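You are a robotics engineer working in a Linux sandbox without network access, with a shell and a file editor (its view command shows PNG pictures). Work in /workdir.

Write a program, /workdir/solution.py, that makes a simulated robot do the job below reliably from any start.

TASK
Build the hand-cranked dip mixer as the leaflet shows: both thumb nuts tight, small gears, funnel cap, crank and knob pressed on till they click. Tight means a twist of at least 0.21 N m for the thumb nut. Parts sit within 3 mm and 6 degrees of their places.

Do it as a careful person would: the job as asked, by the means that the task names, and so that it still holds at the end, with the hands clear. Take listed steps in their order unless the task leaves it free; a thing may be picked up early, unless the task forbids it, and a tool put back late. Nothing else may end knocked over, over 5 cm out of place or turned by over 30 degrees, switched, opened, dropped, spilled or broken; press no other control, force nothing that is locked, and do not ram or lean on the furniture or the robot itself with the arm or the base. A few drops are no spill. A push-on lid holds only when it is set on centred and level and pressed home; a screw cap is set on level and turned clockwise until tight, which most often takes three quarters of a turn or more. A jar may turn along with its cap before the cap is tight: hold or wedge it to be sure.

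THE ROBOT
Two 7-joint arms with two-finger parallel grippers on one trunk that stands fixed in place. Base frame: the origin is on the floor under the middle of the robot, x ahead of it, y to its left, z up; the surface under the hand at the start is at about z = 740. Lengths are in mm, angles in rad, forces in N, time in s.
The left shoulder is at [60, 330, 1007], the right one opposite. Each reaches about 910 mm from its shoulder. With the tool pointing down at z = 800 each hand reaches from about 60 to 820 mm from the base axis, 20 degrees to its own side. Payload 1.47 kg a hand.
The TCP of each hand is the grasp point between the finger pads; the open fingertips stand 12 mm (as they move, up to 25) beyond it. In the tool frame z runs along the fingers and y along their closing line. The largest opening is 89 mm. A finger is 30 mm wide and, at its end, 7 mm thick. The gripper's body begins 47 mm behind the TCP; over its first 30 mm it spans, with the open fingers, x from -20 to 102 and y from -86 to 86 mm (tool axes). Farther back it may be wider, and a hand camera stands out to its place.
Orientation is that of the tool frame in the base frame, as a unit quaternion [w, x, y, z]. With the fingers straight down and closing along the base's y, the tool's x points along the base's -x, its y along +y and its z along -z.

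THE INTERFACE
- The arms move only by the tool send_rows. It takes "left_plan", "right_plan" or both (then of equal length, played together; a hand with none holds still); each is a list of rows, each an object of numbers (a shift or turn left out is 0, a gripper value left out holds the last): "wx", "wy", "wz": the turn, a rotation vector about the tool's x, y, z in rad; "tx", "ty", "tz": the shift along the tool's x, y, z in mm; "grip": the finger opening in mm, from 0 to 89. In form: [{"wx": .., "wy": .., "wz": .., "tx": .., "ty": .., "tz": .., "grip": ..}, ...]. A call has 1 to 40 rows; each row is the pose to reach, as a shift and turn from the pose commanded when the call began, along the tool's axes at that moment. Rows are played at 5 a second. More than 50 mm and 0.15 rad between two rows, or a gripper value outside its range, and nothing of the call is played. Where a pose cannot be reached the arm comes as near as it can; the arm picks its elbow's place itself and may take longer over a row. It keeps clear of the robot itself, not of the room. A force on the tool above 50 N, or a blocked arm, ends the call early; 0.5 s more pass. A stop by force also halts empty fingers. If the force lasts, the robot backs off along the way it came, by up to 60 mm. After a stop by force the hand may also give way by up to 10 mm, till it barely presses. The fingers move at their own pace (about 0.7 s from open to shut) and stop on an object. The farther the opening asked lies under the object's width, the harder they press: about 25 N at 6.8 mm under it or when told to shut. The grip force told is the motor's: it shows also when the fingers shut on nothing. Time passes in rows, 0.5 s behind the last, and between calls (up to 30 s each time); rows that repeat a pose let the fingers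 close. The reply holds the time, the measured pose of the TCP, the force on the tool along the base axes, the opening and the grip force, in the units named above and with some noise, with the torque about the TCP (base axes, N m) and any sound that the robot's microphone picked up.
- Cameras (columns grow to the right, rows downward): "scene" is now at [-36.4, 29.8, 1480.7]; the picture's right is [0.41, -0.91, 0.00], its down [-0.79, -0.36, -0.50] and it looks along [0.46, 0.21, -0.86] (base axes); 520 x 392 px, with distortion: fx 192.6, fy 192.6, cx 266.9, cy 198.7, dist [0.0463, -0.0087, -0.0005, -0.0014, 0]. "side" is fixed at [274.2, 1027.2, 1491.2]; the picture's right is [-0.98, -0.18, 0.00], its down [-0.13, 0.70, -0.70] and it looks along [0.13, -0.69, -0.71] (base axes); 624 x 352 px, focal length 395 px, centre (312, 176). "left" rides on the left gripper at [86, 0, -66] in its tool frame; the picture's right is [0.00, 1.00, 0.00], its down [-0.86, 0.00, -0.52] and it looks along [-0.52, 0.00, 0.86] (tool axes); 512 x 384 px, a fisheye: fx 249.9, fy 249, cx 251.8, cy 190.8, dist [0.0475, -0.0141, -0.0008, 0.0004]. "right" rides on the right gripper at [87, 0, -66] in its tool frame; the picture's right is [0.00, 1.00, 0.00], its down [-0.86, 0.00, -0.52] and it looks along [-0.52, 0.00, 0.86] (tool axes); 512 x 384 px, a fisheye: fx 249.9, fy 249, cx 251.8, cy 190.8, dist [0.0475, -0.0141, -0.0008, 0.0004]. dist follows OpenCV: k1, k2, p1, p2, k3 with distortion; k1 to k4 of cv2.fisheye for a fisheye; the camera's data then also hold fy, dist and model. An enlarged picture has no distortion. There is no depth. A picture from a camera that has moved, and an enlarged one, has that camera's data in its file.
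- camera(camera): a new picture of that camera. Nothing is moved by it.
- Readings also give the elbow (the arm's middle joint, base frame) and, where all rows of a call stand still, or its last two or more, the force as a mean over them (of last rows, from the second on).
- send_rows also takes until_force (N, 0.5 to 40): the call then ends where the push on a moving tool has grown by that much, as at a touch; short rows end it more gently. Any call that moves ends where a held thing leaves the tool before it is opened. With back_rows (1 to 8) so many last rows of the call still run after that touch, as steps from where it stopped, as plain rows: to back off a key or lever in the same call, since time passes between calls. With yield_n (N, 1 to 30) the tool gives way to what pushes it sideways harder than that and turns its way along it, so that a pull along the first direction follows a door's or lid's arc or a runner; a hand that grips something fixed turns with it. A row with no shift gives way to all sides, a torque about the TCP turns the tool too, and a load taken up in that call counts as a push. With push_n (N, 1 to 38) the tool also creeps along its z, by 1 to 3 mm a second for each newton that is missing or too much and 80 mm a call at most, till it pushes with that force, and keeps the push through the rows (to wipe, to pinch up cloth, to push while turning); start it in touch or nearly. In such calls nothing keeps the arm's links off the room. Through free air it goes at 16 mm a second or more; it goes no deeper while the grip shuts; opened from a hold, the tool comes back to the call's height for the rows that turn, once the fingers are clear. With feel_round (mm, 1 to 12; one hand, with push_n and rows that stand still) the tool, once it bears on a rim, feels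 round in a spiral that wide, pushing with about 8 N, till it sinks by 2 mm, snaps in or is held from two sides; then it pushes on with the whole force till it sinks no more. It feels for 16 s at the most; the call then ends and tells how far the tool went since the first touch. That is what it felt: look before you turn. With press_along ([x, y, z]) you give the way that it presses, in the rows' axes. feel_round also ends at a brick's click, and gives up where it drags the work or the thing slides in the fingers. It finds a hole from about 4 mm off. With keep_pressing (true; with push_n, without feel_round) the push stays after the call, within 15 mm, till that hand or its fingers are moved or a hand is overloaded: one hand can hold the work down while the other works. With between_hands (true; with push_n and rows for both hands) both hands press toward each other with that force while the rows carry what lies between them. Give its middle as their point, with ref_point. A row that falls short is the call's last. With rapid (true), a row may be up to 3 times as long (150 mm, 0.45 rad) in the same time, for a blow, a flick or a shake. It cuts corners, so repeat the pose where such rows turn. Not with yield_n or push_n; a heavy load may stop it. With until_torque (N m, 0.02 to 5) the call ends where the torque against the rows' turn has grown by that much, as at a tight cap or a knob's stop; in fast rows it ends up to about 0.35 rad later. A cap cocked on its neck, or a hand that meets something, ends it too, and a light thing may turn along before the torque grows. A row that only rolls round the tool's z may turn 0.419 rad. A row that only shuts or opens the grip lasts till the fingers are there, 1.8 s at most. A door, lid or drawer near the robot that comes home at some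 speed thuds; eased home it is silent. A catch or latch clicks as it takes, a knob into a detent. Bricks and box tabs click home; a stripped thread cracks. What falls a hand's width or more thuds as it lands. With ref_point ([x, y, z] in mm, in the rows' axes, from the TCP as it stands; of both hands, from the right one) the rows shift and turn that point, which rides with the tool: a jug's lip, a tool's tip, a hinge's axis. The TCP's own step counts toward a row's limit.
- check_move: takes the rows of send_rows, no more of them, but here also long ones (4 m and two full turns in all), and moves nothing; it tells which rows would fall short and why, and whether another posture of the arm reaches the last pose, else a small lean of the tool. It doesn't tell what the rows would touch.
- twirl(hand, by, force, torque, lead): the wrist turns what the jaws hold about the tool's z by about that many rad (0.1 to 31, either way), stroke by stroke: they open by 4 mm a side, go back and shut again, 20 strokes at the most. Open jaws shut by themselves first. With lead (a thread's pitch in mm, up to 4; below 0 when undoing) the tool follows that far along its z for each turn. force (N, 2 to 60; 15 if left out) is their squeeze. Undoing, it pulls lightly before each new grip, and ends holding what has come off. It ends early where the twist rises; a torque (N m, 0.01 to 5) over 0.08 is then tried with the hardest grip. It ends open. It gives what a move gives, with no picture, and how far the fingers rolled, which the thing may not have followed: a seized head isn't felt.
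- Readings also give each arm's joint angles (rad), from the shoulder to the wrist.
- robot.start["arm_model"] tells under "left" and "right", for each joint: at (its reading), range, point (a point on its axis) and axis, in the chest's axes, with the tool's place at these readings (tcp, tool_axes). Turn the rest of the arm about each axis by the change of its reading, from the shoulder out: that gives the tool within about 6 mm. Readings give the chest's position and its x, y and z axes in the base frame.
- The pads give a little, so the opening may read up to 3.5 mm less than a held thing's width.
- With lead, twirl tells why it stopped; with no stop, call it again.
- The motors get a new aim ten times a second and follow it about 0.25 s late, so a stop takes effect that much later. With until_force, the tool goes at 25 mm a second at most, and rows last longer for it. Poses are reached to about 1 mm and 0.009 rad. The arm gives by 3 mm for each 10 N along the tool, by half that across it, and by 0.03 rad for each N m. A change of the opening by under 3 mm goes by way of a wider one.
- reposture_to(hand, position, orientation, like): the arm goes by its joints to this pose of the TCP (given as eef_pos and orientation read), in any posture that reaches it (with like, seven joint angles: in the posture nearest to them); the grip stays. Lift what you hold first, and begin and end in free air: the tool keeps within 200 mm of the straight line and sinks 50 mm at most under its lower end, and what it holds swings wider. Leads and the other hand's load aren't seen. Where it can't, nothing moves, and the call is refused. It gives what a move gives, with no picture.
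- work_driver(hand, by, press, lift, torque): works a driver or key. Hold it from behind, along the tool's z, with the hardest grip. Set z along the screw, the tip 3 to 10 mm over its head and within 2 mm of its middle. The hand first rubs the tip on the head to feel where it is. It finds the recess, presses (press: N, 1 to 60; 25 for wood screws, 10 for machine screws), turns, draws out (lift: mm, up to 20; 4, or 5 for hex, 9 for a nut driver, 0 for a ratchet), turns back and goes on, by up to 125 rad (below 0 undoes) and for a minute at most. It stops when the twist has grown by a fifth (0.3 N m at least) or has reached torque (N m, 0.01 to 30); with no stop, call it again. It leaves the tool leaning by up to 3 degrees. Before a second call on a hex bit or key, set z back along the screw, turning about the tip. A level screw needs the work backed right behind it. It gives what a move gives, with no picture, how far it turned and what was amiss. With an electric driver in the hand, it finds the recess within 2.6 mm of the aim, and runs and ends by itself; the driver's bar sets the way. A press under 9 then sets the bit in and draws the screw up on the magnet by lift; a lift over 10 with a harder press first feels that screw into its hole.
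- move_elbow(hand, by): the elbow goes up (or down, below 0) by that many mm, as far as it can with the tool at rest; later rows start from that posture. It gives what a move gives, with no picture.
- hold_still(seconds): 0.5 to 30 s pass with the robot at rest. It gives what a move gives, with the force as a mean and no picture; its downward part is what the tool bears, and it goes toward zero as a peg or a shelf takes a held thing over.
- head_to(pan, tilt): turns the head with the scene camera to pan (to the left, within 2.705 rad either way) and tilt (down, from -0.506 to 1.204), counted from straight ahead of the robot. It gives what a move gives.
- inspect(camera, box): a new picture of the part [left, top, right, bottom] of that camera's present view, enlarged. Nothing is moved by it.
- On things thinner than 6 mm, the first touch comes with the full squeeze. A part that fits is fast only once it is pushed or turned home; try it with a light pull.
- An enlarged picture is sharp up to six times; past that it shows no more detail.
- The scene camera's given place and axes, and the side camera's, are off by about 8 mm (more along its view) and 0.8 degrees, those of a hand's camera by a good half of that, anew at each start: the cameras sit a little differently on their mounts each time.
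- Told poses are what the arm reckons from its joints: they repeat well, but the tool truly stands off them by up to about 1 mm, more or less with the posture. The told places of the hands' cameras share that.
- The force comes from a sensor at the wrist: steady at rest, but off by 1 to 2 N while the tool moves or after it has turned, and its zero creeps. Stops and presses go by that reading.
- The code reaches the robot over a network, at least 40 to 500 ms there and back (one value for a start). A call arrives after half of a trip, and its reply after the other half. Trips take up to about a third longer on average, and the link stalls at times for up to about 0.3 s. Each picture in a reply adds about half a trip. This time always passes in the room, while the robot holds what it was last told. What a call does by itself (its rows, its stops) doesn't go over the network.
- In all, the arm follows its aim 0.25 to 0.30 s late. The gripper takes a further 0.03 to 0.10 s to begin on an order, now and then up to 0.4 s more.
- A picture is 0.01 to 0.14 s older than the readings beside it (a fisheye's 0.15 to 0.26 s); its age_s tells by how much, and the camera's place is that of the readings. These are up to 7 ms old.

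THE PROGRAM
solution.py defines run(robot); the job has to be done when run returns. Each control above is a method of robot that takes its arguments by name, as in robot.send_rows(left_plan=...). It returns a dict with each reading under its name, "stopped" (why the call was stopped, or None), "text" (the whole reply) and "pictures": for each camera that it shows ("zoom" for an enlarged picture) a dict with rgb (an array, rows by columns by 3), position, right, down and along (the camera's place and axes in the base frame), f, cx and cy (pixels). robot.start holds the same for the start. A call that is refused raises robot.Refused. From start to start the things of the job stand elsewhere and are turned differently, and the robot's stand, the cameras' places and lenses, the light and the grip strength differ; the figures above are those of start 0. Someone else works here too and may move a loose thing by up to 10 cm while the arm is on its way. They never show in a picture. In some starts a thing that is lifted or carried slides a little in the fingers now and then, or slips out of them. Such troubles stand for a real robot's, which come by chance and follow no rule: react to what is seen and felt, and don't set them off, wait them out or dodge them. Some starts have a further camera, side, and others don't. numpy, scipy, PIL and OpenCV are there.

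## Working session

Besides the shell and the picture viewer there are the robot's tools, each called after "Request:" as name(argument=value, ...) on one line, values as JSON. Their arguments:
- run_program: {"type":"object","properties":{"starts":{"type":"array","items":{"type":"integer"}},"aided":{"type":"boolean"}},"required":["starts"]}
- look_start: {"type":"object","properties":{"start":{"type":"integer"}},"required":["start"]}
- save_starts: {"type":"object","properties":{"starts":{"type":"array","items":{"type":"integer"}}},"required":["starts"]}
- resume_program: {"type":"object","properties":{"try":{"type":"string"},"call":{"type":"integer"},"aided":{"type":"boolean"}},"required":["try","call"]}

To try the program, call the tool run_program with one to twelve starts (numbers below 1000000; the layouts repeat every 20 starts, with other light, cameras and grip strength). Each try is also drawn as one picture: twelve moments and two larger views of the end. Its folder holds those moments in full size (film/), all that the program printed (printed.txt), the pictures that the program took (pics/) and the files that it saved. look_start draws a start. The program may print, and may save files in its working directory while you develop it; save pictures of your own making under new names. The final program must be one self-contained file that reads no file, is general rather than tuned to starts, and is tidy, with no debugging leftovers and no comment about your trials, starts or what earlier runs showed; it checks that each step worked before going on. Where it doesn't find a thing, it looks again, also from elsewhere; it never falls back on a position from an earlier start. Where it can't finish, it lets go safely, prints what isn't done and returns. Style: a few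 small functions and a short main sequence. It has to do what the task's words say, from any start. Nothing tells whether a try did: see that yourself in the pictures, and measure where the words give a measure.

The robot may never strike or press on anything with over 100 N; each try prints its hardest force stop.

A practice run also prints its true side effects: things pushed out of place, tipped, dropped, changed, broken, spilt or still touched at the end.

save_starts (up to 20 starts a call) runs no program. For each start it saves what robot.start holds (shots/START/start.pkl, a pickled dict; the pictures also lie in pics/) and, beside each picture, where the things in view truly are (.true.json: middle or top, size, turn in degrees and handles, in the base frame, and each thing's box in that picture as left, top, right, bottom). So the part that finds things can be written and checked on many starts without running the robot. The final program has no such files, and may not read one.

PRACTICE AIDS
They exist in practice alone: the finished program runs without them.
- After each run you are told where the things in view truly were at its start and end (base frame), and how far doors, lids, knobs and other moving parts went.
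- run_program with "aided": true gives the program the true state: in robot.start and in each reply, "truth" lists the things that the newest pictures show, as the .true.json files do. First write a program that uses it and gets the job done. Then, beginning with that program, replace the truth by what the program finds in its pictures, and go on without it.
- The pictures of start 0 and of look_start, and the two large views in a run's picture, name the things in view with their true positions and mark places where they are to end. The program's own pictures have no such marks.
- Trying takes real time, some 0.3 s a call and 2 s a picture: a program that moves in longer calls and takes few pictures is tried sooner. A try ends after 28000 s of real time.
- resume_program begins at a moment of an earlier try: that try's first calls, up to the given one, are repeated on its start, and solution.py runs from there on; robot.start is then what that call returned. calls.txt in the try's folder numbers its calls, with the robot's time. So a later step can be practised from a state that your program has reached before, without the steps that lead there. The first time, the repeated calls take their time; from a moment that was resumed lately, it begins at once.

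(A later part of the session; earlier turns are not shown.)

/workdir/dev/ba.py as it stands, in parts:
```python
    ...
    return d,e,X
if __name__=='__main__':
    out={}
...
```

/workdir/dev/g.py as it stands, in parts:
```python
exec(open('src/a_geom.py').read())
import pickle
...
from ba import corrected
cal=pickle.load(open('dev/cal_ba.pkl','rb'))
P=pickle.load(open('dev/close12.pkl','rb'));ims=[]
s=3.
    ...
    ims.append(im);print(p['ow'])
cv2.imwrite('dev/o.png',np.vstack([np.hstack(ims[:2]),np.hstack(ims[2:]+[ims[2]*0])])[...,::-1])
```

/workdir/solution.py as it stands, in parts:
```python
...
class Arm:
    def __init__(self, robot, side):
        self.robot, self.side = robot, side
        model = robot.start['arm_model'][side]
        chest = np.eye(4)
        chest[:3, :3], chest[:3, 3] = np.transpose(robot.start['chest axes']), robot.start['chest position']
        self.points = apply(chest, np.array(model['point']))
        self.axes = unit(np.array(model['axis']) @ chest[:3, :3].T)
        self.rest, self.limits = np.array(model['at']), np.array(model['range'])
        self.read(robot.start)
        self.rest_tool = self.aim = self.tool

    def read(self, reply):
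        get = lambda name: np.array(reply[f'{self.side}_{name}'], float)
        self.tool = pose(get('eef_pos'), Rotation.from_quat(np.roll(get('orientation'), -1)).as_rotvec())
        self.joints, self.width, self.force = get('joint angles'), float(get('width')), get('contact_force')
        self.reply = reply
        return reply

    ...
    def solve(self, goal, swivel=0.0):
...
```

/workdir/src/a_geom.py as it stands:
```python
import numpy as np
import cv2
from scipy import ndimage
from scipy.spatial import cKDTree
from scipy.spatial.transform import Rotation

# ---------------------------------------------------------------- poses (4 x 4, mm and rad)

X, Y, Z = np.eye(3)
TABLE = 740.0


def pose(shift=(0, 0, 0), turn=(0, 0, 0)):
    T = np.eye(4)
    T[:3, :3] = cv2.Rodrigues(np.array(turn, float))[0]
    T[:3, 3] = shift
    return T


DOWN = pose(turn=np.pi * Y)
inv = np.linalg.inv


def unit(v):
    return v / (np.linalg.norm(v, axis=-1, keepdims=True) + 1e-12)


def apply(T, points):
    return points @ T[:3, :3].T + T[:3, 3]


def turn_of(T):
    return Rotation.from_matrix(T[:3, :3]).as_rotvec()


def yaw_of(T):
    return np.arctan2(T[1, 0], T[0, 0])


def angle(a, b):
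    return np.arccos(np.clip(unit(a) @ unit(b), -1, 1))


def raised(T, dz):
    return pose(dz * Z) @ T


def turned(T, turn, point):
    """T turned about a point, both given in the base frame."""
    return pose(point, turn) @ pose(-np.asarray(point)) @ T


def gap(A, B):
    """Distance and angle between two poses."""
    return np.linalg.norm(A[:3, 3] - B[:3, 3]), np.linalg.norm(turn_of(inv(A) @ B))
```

View /workdir/dev/o1.png

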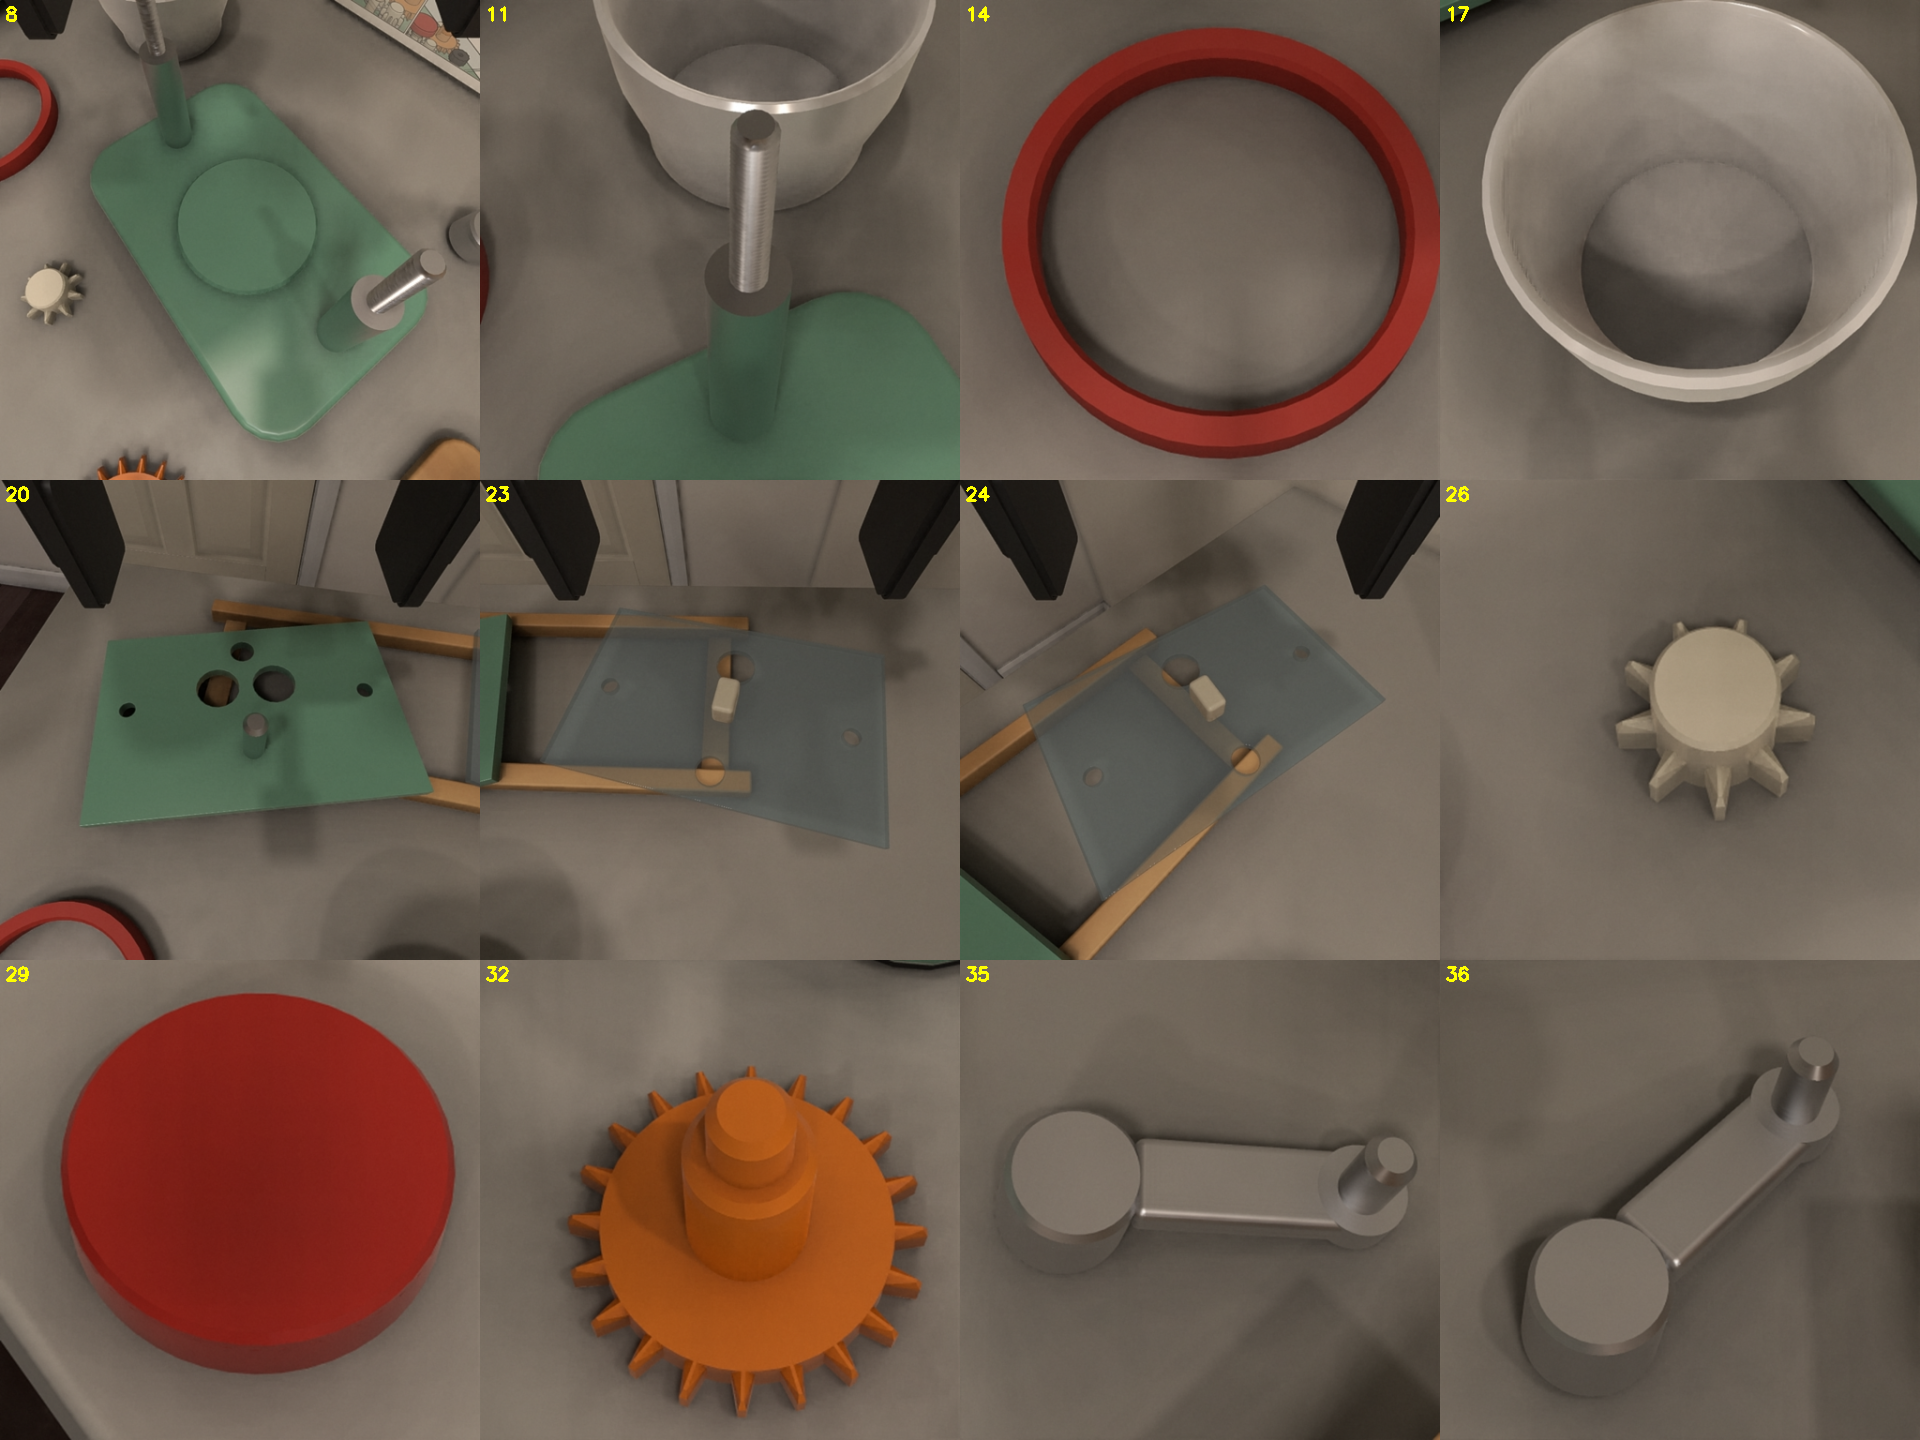

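View /workdir/dev/o2.png

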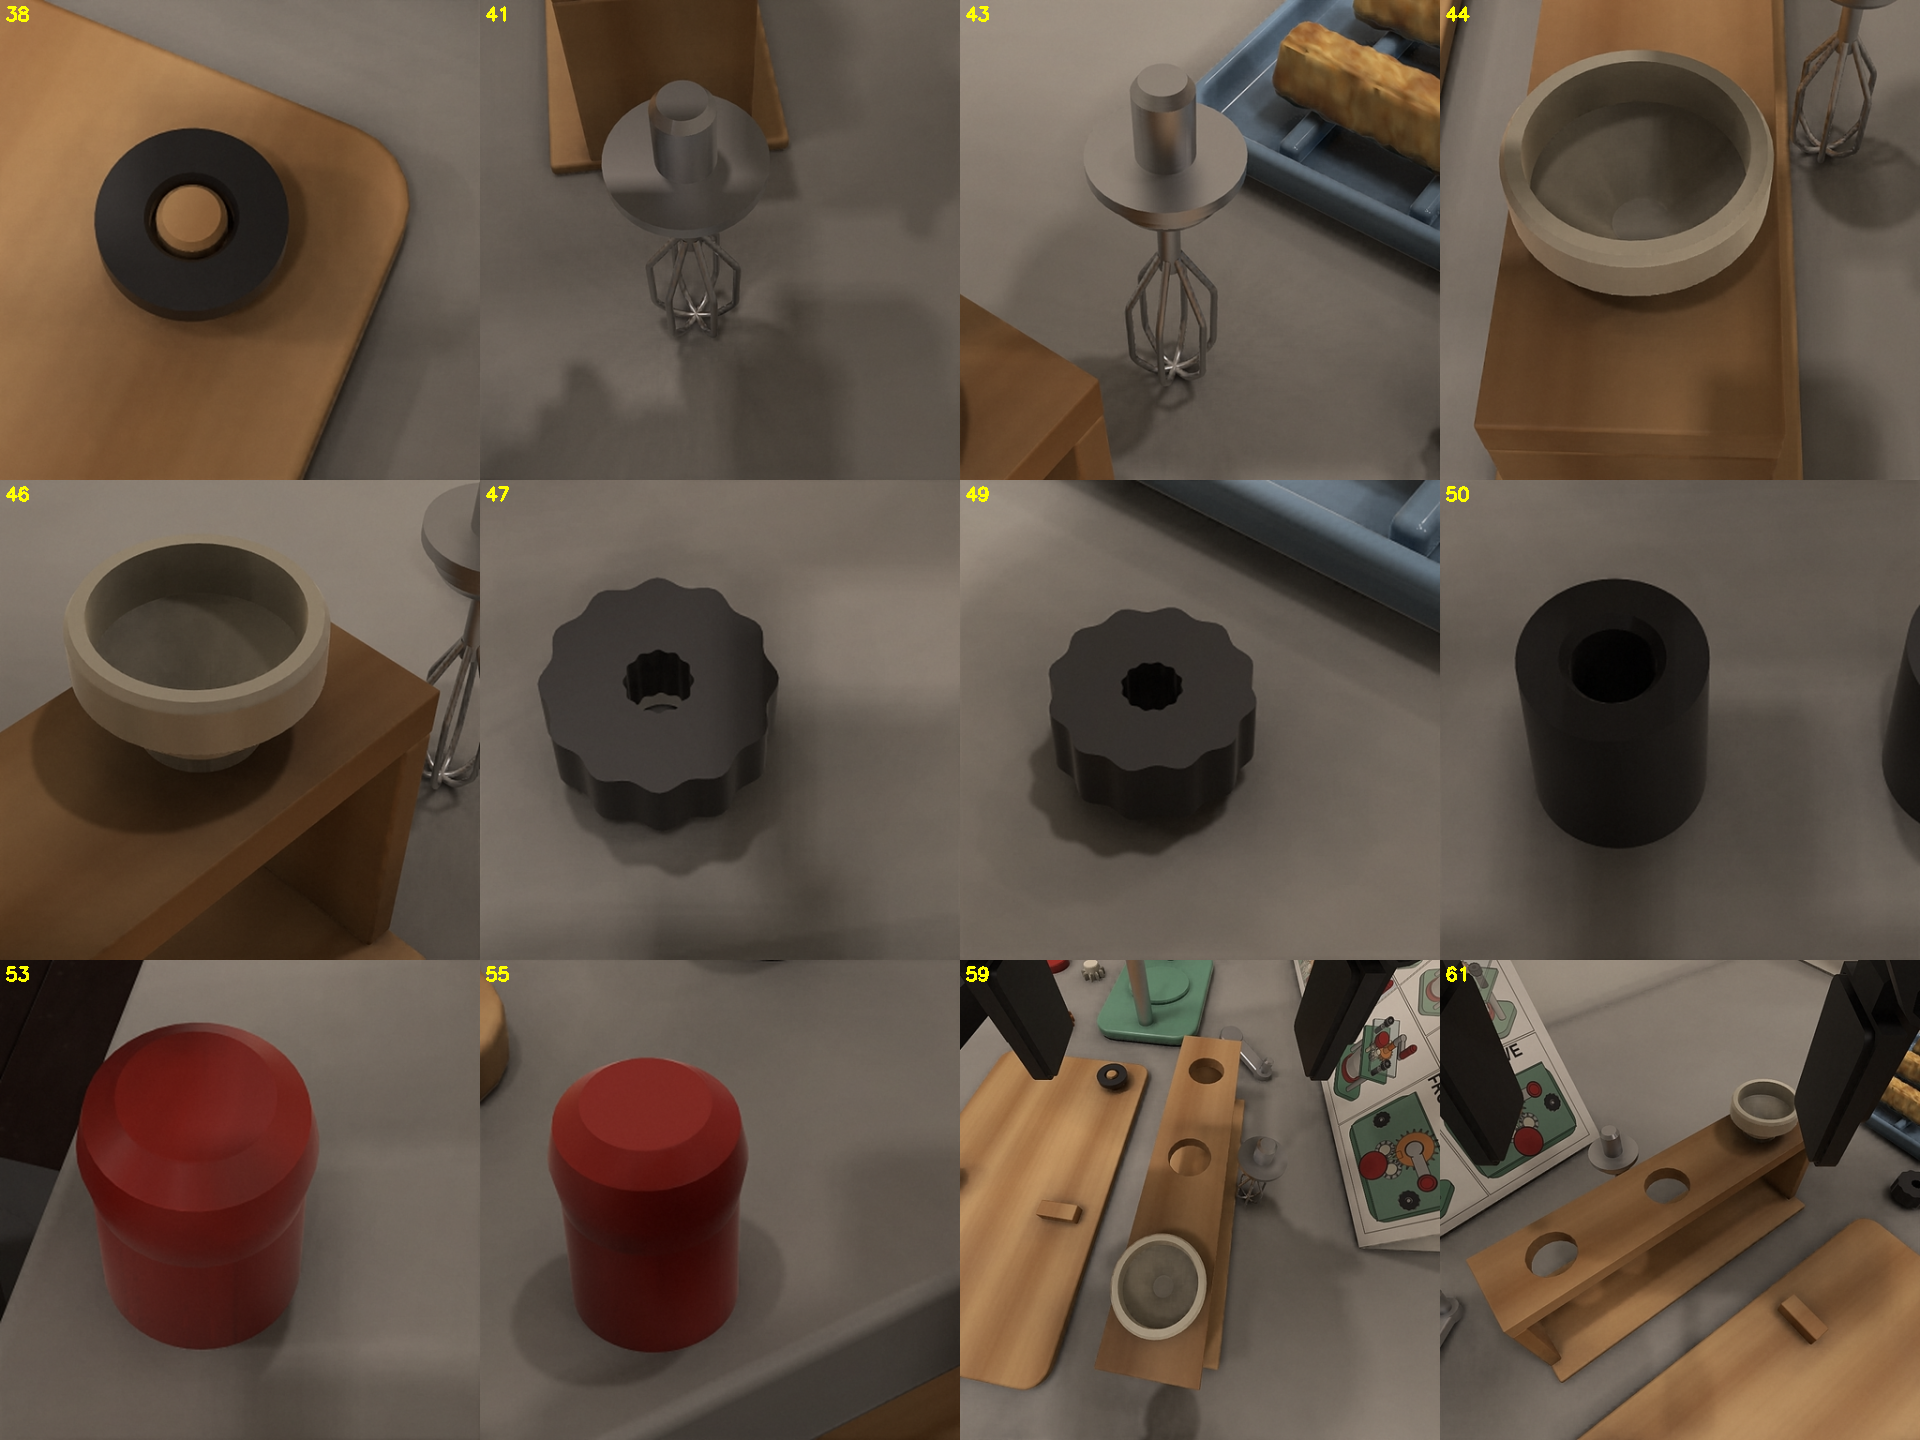

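```bash
cd /workdir
cat > src/b_shape.py <<'E'


# ---------------------------------------------------------------- shapes of the parts

def lathe(*profile, at=(0, 0)):
    """A turned solid; the profile lists radius, height, radius, height, ... from the bottom up."""
    return 'lathe', np.array(at, float), np.reshape(profile, (-1, 2)).astype(float)


def prism(outline, bottom, top):
    return 'prism', np.array(outline, float), (bottom, top)


def oblong(half_x, half_y, corner=0.0, at=(0, 0)):
    arc = np.linspace(0, np.pi / 2, 7 if corner else 1)
    return np.vstack([np.c_[np.cos(arc + k * np.pi / 2), np.sin(arc + k * np.pi / 2)] * corner
                      + np.multiply(signs, (half_x - corner, half_y - corner))
                      for k, signs in enumerate(((1, 1), (-1, 1), (-1, -1), (1, -1)))]) + at


def lobed(count, radii):
    """An outline with count equal teeth, each given as (share of the pitch, radius) pairs."""
    share, radius = np.transpose(radii)
    turn = (np.arange(count)[:, None] + share).ravel() * 2 * np.pi / count
    return np.c_[np.cos(turn), np.sin(turn)] * np.tile(radius, count)[:, None]


def along(path, spacing):
    """Evenly spread points on a polyline, with their tangents."""
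    steps = np.diff(path, axis=0)
    ends = np.r_[0, np.cumsum(np.linalg.norm(steps, axis=1))]
    count = max(1, int(ends[-1] / spacing))
    s = (np.arange(count) + 0.5) * ends[-1] / count
    i = np.searchsorted(ends, s) - 1
    return np.hstack([path[i] + unit(steps[i]) * (s - ends[i])[:, None], unit(steps[i])])


class Shape:
    """Solids less bores: their edges for fitting, and their bulk for hiding and for clearance."""
    CELL = 0.5

    def __init__(self, solids, bores=(), bulk=()):
        self.solids, self.bores = solids, bores
        paths = [path for piece in (*solids, *bores) for path in self.rims(piece)]
        corners = np.vstack(paths + [path for piece in bulk for path in self.rims(piece)])
        self.low, self.high = corners.min(0), corners.max(0)
        self.centre, self.radius = (self.low + self.high) / 2, np.linalg.norm(self.high - self.low) / 2
        self.spacing = self.radius ** 0.5 / 3.5
        self.edges = np.vstack([along(path, self.spacing) for path in paths])
        self.origin = self.low - 2
        grid = self.fill((*solids, *bulk), bores)
        self.core = ndimage.binary_erosion(grid)
        skin = np.argwhere(grid & ~self.core)
        self.skin = skin[np.unique(skin // 5 @ [10 ** 6, 10 ** 3, 1], return_index=True)[1]] * self.CELL + self.origin

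    @staticmethod
    def rims(piece):
        kind, plan, heights = piece
        if kind == 'prism':
            return [np.c_[np.vstack([plan, plan[:1]]), np.full(len(plan) + 1, z)] for z in heights]
        turn = np.linspace(0, 2 * np.pi, 145)
        return [np.c_[plan + r * np.c_[np.cos(turn), np.sin(turn)], np.full(145, z)] for r, z in heights]

    def fill(self, solids, bores):
        nx, ny, nz = np.ceil((self.high + 2 - self.origin) / self.CELL).astype(int)
        layers = np.zeros((nz, ny, nx), np.uint8)
        cells = lambda xy: np.round((xy - self.origin[:2]) / self.CELL * 16).astype(np.int32)
        for layer, z in zip(layers, self.origin[2] + self.CELL * np.arange(nz)):
            for value, pieces in ((1, solids), (0, bores)):
                for kind, plan, heights in pieces:
                    if kind == 'prism' and heights[0] <= z <= heights[1]:
                        cv2.fillPoly(layer, [cells(plan)], value, shift=4)
                    elif kind == 'lathe' and heights[0, 1] <= z <= heights[-1, 1]:
                        r = np.interp(z, heights[:, 1], heights[:, 0]) / self.CELL + 0.5 - value
                        cv2.circle(layer, cells(plan).tolist(), int(16 * r), value, -1, shift=4)
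        return layers.T > 0

    def contains(self, points):
        cells = np.clip(np.rint((points - self.origin) / self.CELL).astype(int), 0, np.array(self.core.shape) - 1)
        return self.core[cells[..., 0], cells[..., 1], cells[..., 2]]

    def hides(self, points, eye):
        """Which of the points this shape hides from the eye, all in its own frame."""
        rays = unit(eye - points)
        with np.errstate(divide='ignore', invalid='ignore'):
            bounds = np.sort([(self.low - points) / rays, (self.high - points) / rays], axis=0)
        near, far = np.maximum(bounds[0].max(1), 0.5), bounds[1].min(1)
        hidden = far > near
        if hidden.any():
            reach = np.linspace(near[hidden], far[hidden], 48).T
            hidden[hidden] = self.contains(points[hidden, None] + rays[hidden, None] * reach[..., None]).any(1)
        return hidden

    def outline(self, eye):
        """Points and tangents of the edges and of the round walls' contours that the eye sees."""
        lines = [self.edges]
        for _, axis, profile in (piece for piece in self.solids if piece[0] == 'lathe'):
            dx, dy = eye[:2] - axis
            for (r0, z0), (r1, z1) in zip(profile, profile[1:]):
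                lean = (r0 + (r1 - r0) * (eye[2] - z0) / max(z1 - z0, 1e-6)) / (np.hypot(dx, dy) + 1e-6)
                for side in (-1, 1) if z1 - z0 > 2 and abs(lean) < 1 else ():
                    turn = np.arctan2(dy, dx) + side * np.arccos(lean)
                    out = np.array([np.cos(turn), np.sin(turn)])
                    lines.append(along(np.array([[*axis + r0 * out, z0], [*axis + r1 * out, z1]]), self.spacing))
        lines = np.vstack(lines)
        return lines[~self.hides(lines[:, :3], eye)]
E
cat > src/d_view.py <<'E'


# ---------------------------------------------------------------- pictures and fitting shapes to them

class View:
    """An enlarged picture with its camera's pose; blockers are (shape, pose) pairs that may hide things."""

    def __init__(self, picture, mount=np.eye(4), blockers=()):
        axes = np.transpose([picture[name] for name in ('right', 'down', 'along')])
        self.told = pose(picture['position'], Rotation.from_matrix(axes).as_rotvec())
        self.T = self.told @ mount
        self.f, self.middle = picture['f'], np.array([picture['cx'], picture['cy']])
        self.rgb, self.blockers, self.blurred = picture['rgb'], list(blockers), {}

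    @property
    def eye(self):
        return self.T[:3, 3]

    def pixels(self, points):
        local = (points - self.eye) @ self.T[:3, :3]
        return (self.f * local[..., :2] / np.maximum(local[..., 2:], 1) + self.middle).astype(np.float32)

    def shows(self, points, border=4):
        pixels = self.pixels(points)
        seen = ((pixels > border) & (pixels < np.array(self.rgb.shape[1::-1]) - border)).all(-1)
        for shape, T in self.blockers:
            seen[seen] = ~shape.hides(apply(inv(T), points[seen]), apply(inv(T), self.eye))
        return seen

    def colours(self, points, blur):
        """Colours at an n x m x 3 array of points, blurred by about so many pixels."""
        level = max(0, round(2 * np.log2(blur / 0.8)))
        if level not in self.blurred:
            self.blurred[level] = cv2.GaussianBlur(self.rgb.astype(np.float32), None, 0.8 * 2 ** (level / 2))
        return cv2.remap(self.blurred[level], self.pixels(points), None, cv2.INTER_LINEAR, borderMode=cv2.BORDER_REPLICATE)


def edge_profiles(view, shape, T, reach, count=16):
    """Across each visible edge point: how edge-like the picture is at offsets of up to reach mm."""
    lines = shape.outline(apply(inv(T), view.eye))
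    lines = lines[view.shows(apply(T, lines[:, :3]))]
    if len(lines) < 8:
        return None
    points, tangents = apply(T, lines[:, :3]), lines[:, 3:] @ T[:3, :3].T
    across = unit(np.cross(tangents, points - view.eye))
    pixel = np.mean((points - view.eye) @ view.T[:3, 2]) / view.f
    step = max(reach / count, 0.5 * pixel)
    offsets = np.arange(-count - 1, count + 2) * step
    samples = points[:, None] + across[:, None] * offsets[:, None]
    colours = sum(view.colours(samples + tangents[:, None] * slide * min(shape.spacing / 3, 3 * step), step / pixel)
                  for slide in (-1, 0, 1)) / 3
    slope = np.linalg.norm(colours[:, 2:] - colours[:, :-2], axis=2)
    return points, across, offsets[1:-1], slope, pixel


def nearest_edges(offsets, slope, expected, width):
    """Offset and strength (0 to 1) of the best edge near the expected offset, for each profile."""
    left, middle, right = slope[:, :-2], slope[:, 1:-1], slope[:, 2:]
    floor = 2.0 + 2.5 * np.quantile(slope, 0.3)
    strength = np.where((middle >= left) & (middle > right), middle ** 2 / (middle ** 2 + floor ** 2), 0)
    place = offsets[1:-1] + (offsets[1] - offsets[0]) * (right - left) / np.maximum(2 * (2 * middle - left - right), 1e-6)
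    best = np.argmax(strength * np.exp(-0.5 * ((place - expected[:, None]) / width) ** 2), axis=1)
    rows = np.arange(len(best))
    return place[rows, best], strength[rows, best]
E
cat > dev/models0.py <<'E'
S=dict(
 base=Shape([prism(oblong(95,62,22),3,13),lathe(39,14,39,18),*[lathe(10,14,10,96,4,96,4,145,3,146,at=(x,0)) for x in(-75,75)]]),
 ring=Shape([lathe(47,0,47,14)],[lathe(40,0,40,12,42,14)]),
 bowl=Shape([lathe(38,0,39,14,50,50,51,70,50,71)],[lathe(35,3,48,71)]),
 deck=Shape([prism(oblong(90,58),0,6),lathe(6,6,6,42.5,4.5,44,at=(0,31))],[lathe(r,0,r,6,at=a) for r,a in((5,(-75,0)),(5,(75,0)),(13,(-17.5,-8)),(13,(17.5,-8)),(7.5,(0,-33)))]),
 cap=Shape([lathe(24.5,0,24.5,11,23.5,12)]),
 small=Shape([lathe(9.5,0,9.5,18,9,19)]),
 drive=Shape([lathe(27,0,27,8,10,8,10,40,9,41,6.5,41,6.5,55,5,56)]),
 washer=Shape([lathe(14.5,0,14.5,5)],[lathe(6,0,6,4,7,5)]),
 whisk=Shape([lathe(2.5,35,2.5,60,11,60,11,72,16,72,16,75,6,75,6,89.5,4.5,91)]),
 funnel=Shape([lathe(6,0,6,35,10,38,20.5,52,20.5,61,19.5,62)],[lathe(4,40,17,53,17,62)]),
 nut=Shape([lathe(13.8,5,13.8,17)],[lathe(4,0,4,17)]),
 sleeve=Shape([lathe(9.5,0,9.5,24)],[lathe(4.3,0,4.3,23,5.3,24)]),
 knob=Shape([lathe(10.5,0,10.5,19,12,25,11.5,29,8,32)]),
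)
E
cat > dev/tomo.py <<'E'
for f in('src/a_geom.py','src/b_shape.py','src/d_view.py','dev/models0.py'): exec(open(f).read())
import pickle,sys
np.set_printoptions(precision=2,suppress=True,linewidth=200)
from scipy.optimize import minimize
P=pickle.load(open('dev/close12.pkl','rb'))
cal=pickle.load(open('dev/cal_ba.pkl','rb'))
M={h:pose(cal[12,h][:3],cal[12,h][3:]) for h in('left','right')}
objs=[('base',445,220,740,-90,range(8,14)),('ring',348,389,740,0,range(14,17)),('bowl',502,391,740,0,range(17,20)),('deck',404,548,754,-164,range(20,23)),('small',338,255,740,0,range(26,29)),('cap',266,272,740,0,range(29,32)),('drive',319,139,740,0,range(32,35)),
('washer',435,53,759,0,range(38,41)),('whisk',536,-218,740,0,range(41,44)),('funnel',535,-130,780,0,range(44,47)),('nut',455,-243,740,0,range(47,50)),('sleeve',310,-246,740,0,range(50,53)),('knob',249,-191,740,0,range(53,56)),('small',256,-97,740,0,range(56,59))]
def draw(v,shape,T,im=None,s=1):
    im=cv2.resize(v.rgb,None,fx=s,fy=s,interpolation=cv2.INTER_CUBIC) if im is None else im
    L=shape.outline(apply(inv(T),v.eye));p=apply(T,L[:,:3]);p=p[v.shows(p)]
    for u in (v.pixels(p)+.5)*s-.5: cv2.circle(im,(u*16).astype(int).tolist(),12,(0,255,255),-1,cv2.LINE_AA,4)
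    return im
def joint(objs,M,T,reaches):
  for reach in reaches:
    for h in M:
        ids=[k for k,o in enumerate(objs) if P[o[5][0]]['hand']==h];n=6+6*len(ids)
        A=np.diag(np.r_[[.01]*3,[1e4]*3,np.tile([1e-3,1e-3,1e-3,1e7,1e7,1],len(ids))]);b=np.zeros(n)
        for a,k in enumerate(ids):
            name,x,y,z,yaw,idx=objs[k];c=T[k][:3,3];s=slice(6+6*a,12+6*a)
            wz=3;A[8+6*a,8+6*a]+=wz;b[8+6*a]+=wz*(z-c[2]);A[9+6*a,9+6*a]+=0;b[9+6*a:11+6*a]+=1e7*np.cross(T[k][:3,2],Z)[:2]
            for i in idx:
                v=View(P[i],M[h]);r=edge_profiles(v,S[name],T[k],reach)
                if r is None: continue
                p,m,off,sl,px=r;d,w=nearest_edges(off,sl,np.zeros(len(p)),reach/2);w=w/(1+(d/(reach/4))**2)*30/len(p)
                J=np.zeros((len(p),n));J[:,s]=np.c_[m,np.cross(p-c,m)];R=v.T[:3,:3];J[:,:6]=-np.c_[m@R,np.cross(p-v.eye,m)@R]
                A+=J.T@(J*w[:,None]);b+=J.T@(w*d)
        x=np.linalg.solve(A,b);M[h]=M[h]@pose(x[:3],x[3:6])
        for a,k in enumerate(ids):
            e=x[6+6*a:12+6*a];T[k]=pose(e[:3])@turned(T[k],e[3:],T[k][:3,3])
  for h in M: print(h,M[h][:3,3],np.degrees(turn_of(M[h])))
if __name__=='__main__':
    T=[pose(o[1:4],np.radians(o[4])*Z) for o in objs]
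    joint(objs,M,T,[8]*4+[5]*4+[3]*5+[2]*5+[1.2]*5)
    for o,t in zip(objs,T): print(o[0],t[:3,3]-o[1:4])
    pickle.dump((M,T),open('dev/j12.pkl','wb'))
    ims=[cv2.resize(draw(View(P[o[5][2]],M[P[o[5][2]]['hand']]),S[o[0]],t)[::-1,::-1],(380,380),interpolation=cv2.INTER_AREA) for o,t in zip(objs,T)];ims.append(ims[0]*0)
    cv2.imwrite('dev/o.png',np.vstack([np.hstack(ims[i:i+5]) for i in(0,5,10)])[...,::-1])
E
time python3 dev/tomo.py
```

```text
left [ 3.2  -0.75  5.  ] [-0.05  0.41 -0.14]
right [-6.67  1.49  2.06] [ 0.32  0.12 -0.77]
base [ 0.85 -2.36 -0.17]
ring [ 0.81 -0.18  0.22]
bowl [ 0.87  0.42 -0.05]
deck [ 1.13 -0.58  0.25]
small [ 1.17 -0.98 -0.01]
cap [ 0.2   2.14 -0.21]
drive [ 1.06 -1.49 -0.04]
washer [-0.02  0.67  0.16]
whisk [ 0.39  0.97 -0.25]
funnel [ 0.27  0.45 -0.5 ]
nut [-0.46  0.57  0.23]
sleeve [0.2  0.59 0.02]
knob [2.03 2.13 0.22]
small [-0.23  0.93  0.11]
real	0m13.193s
user	0m19.087s
sys	0m0.240s
```

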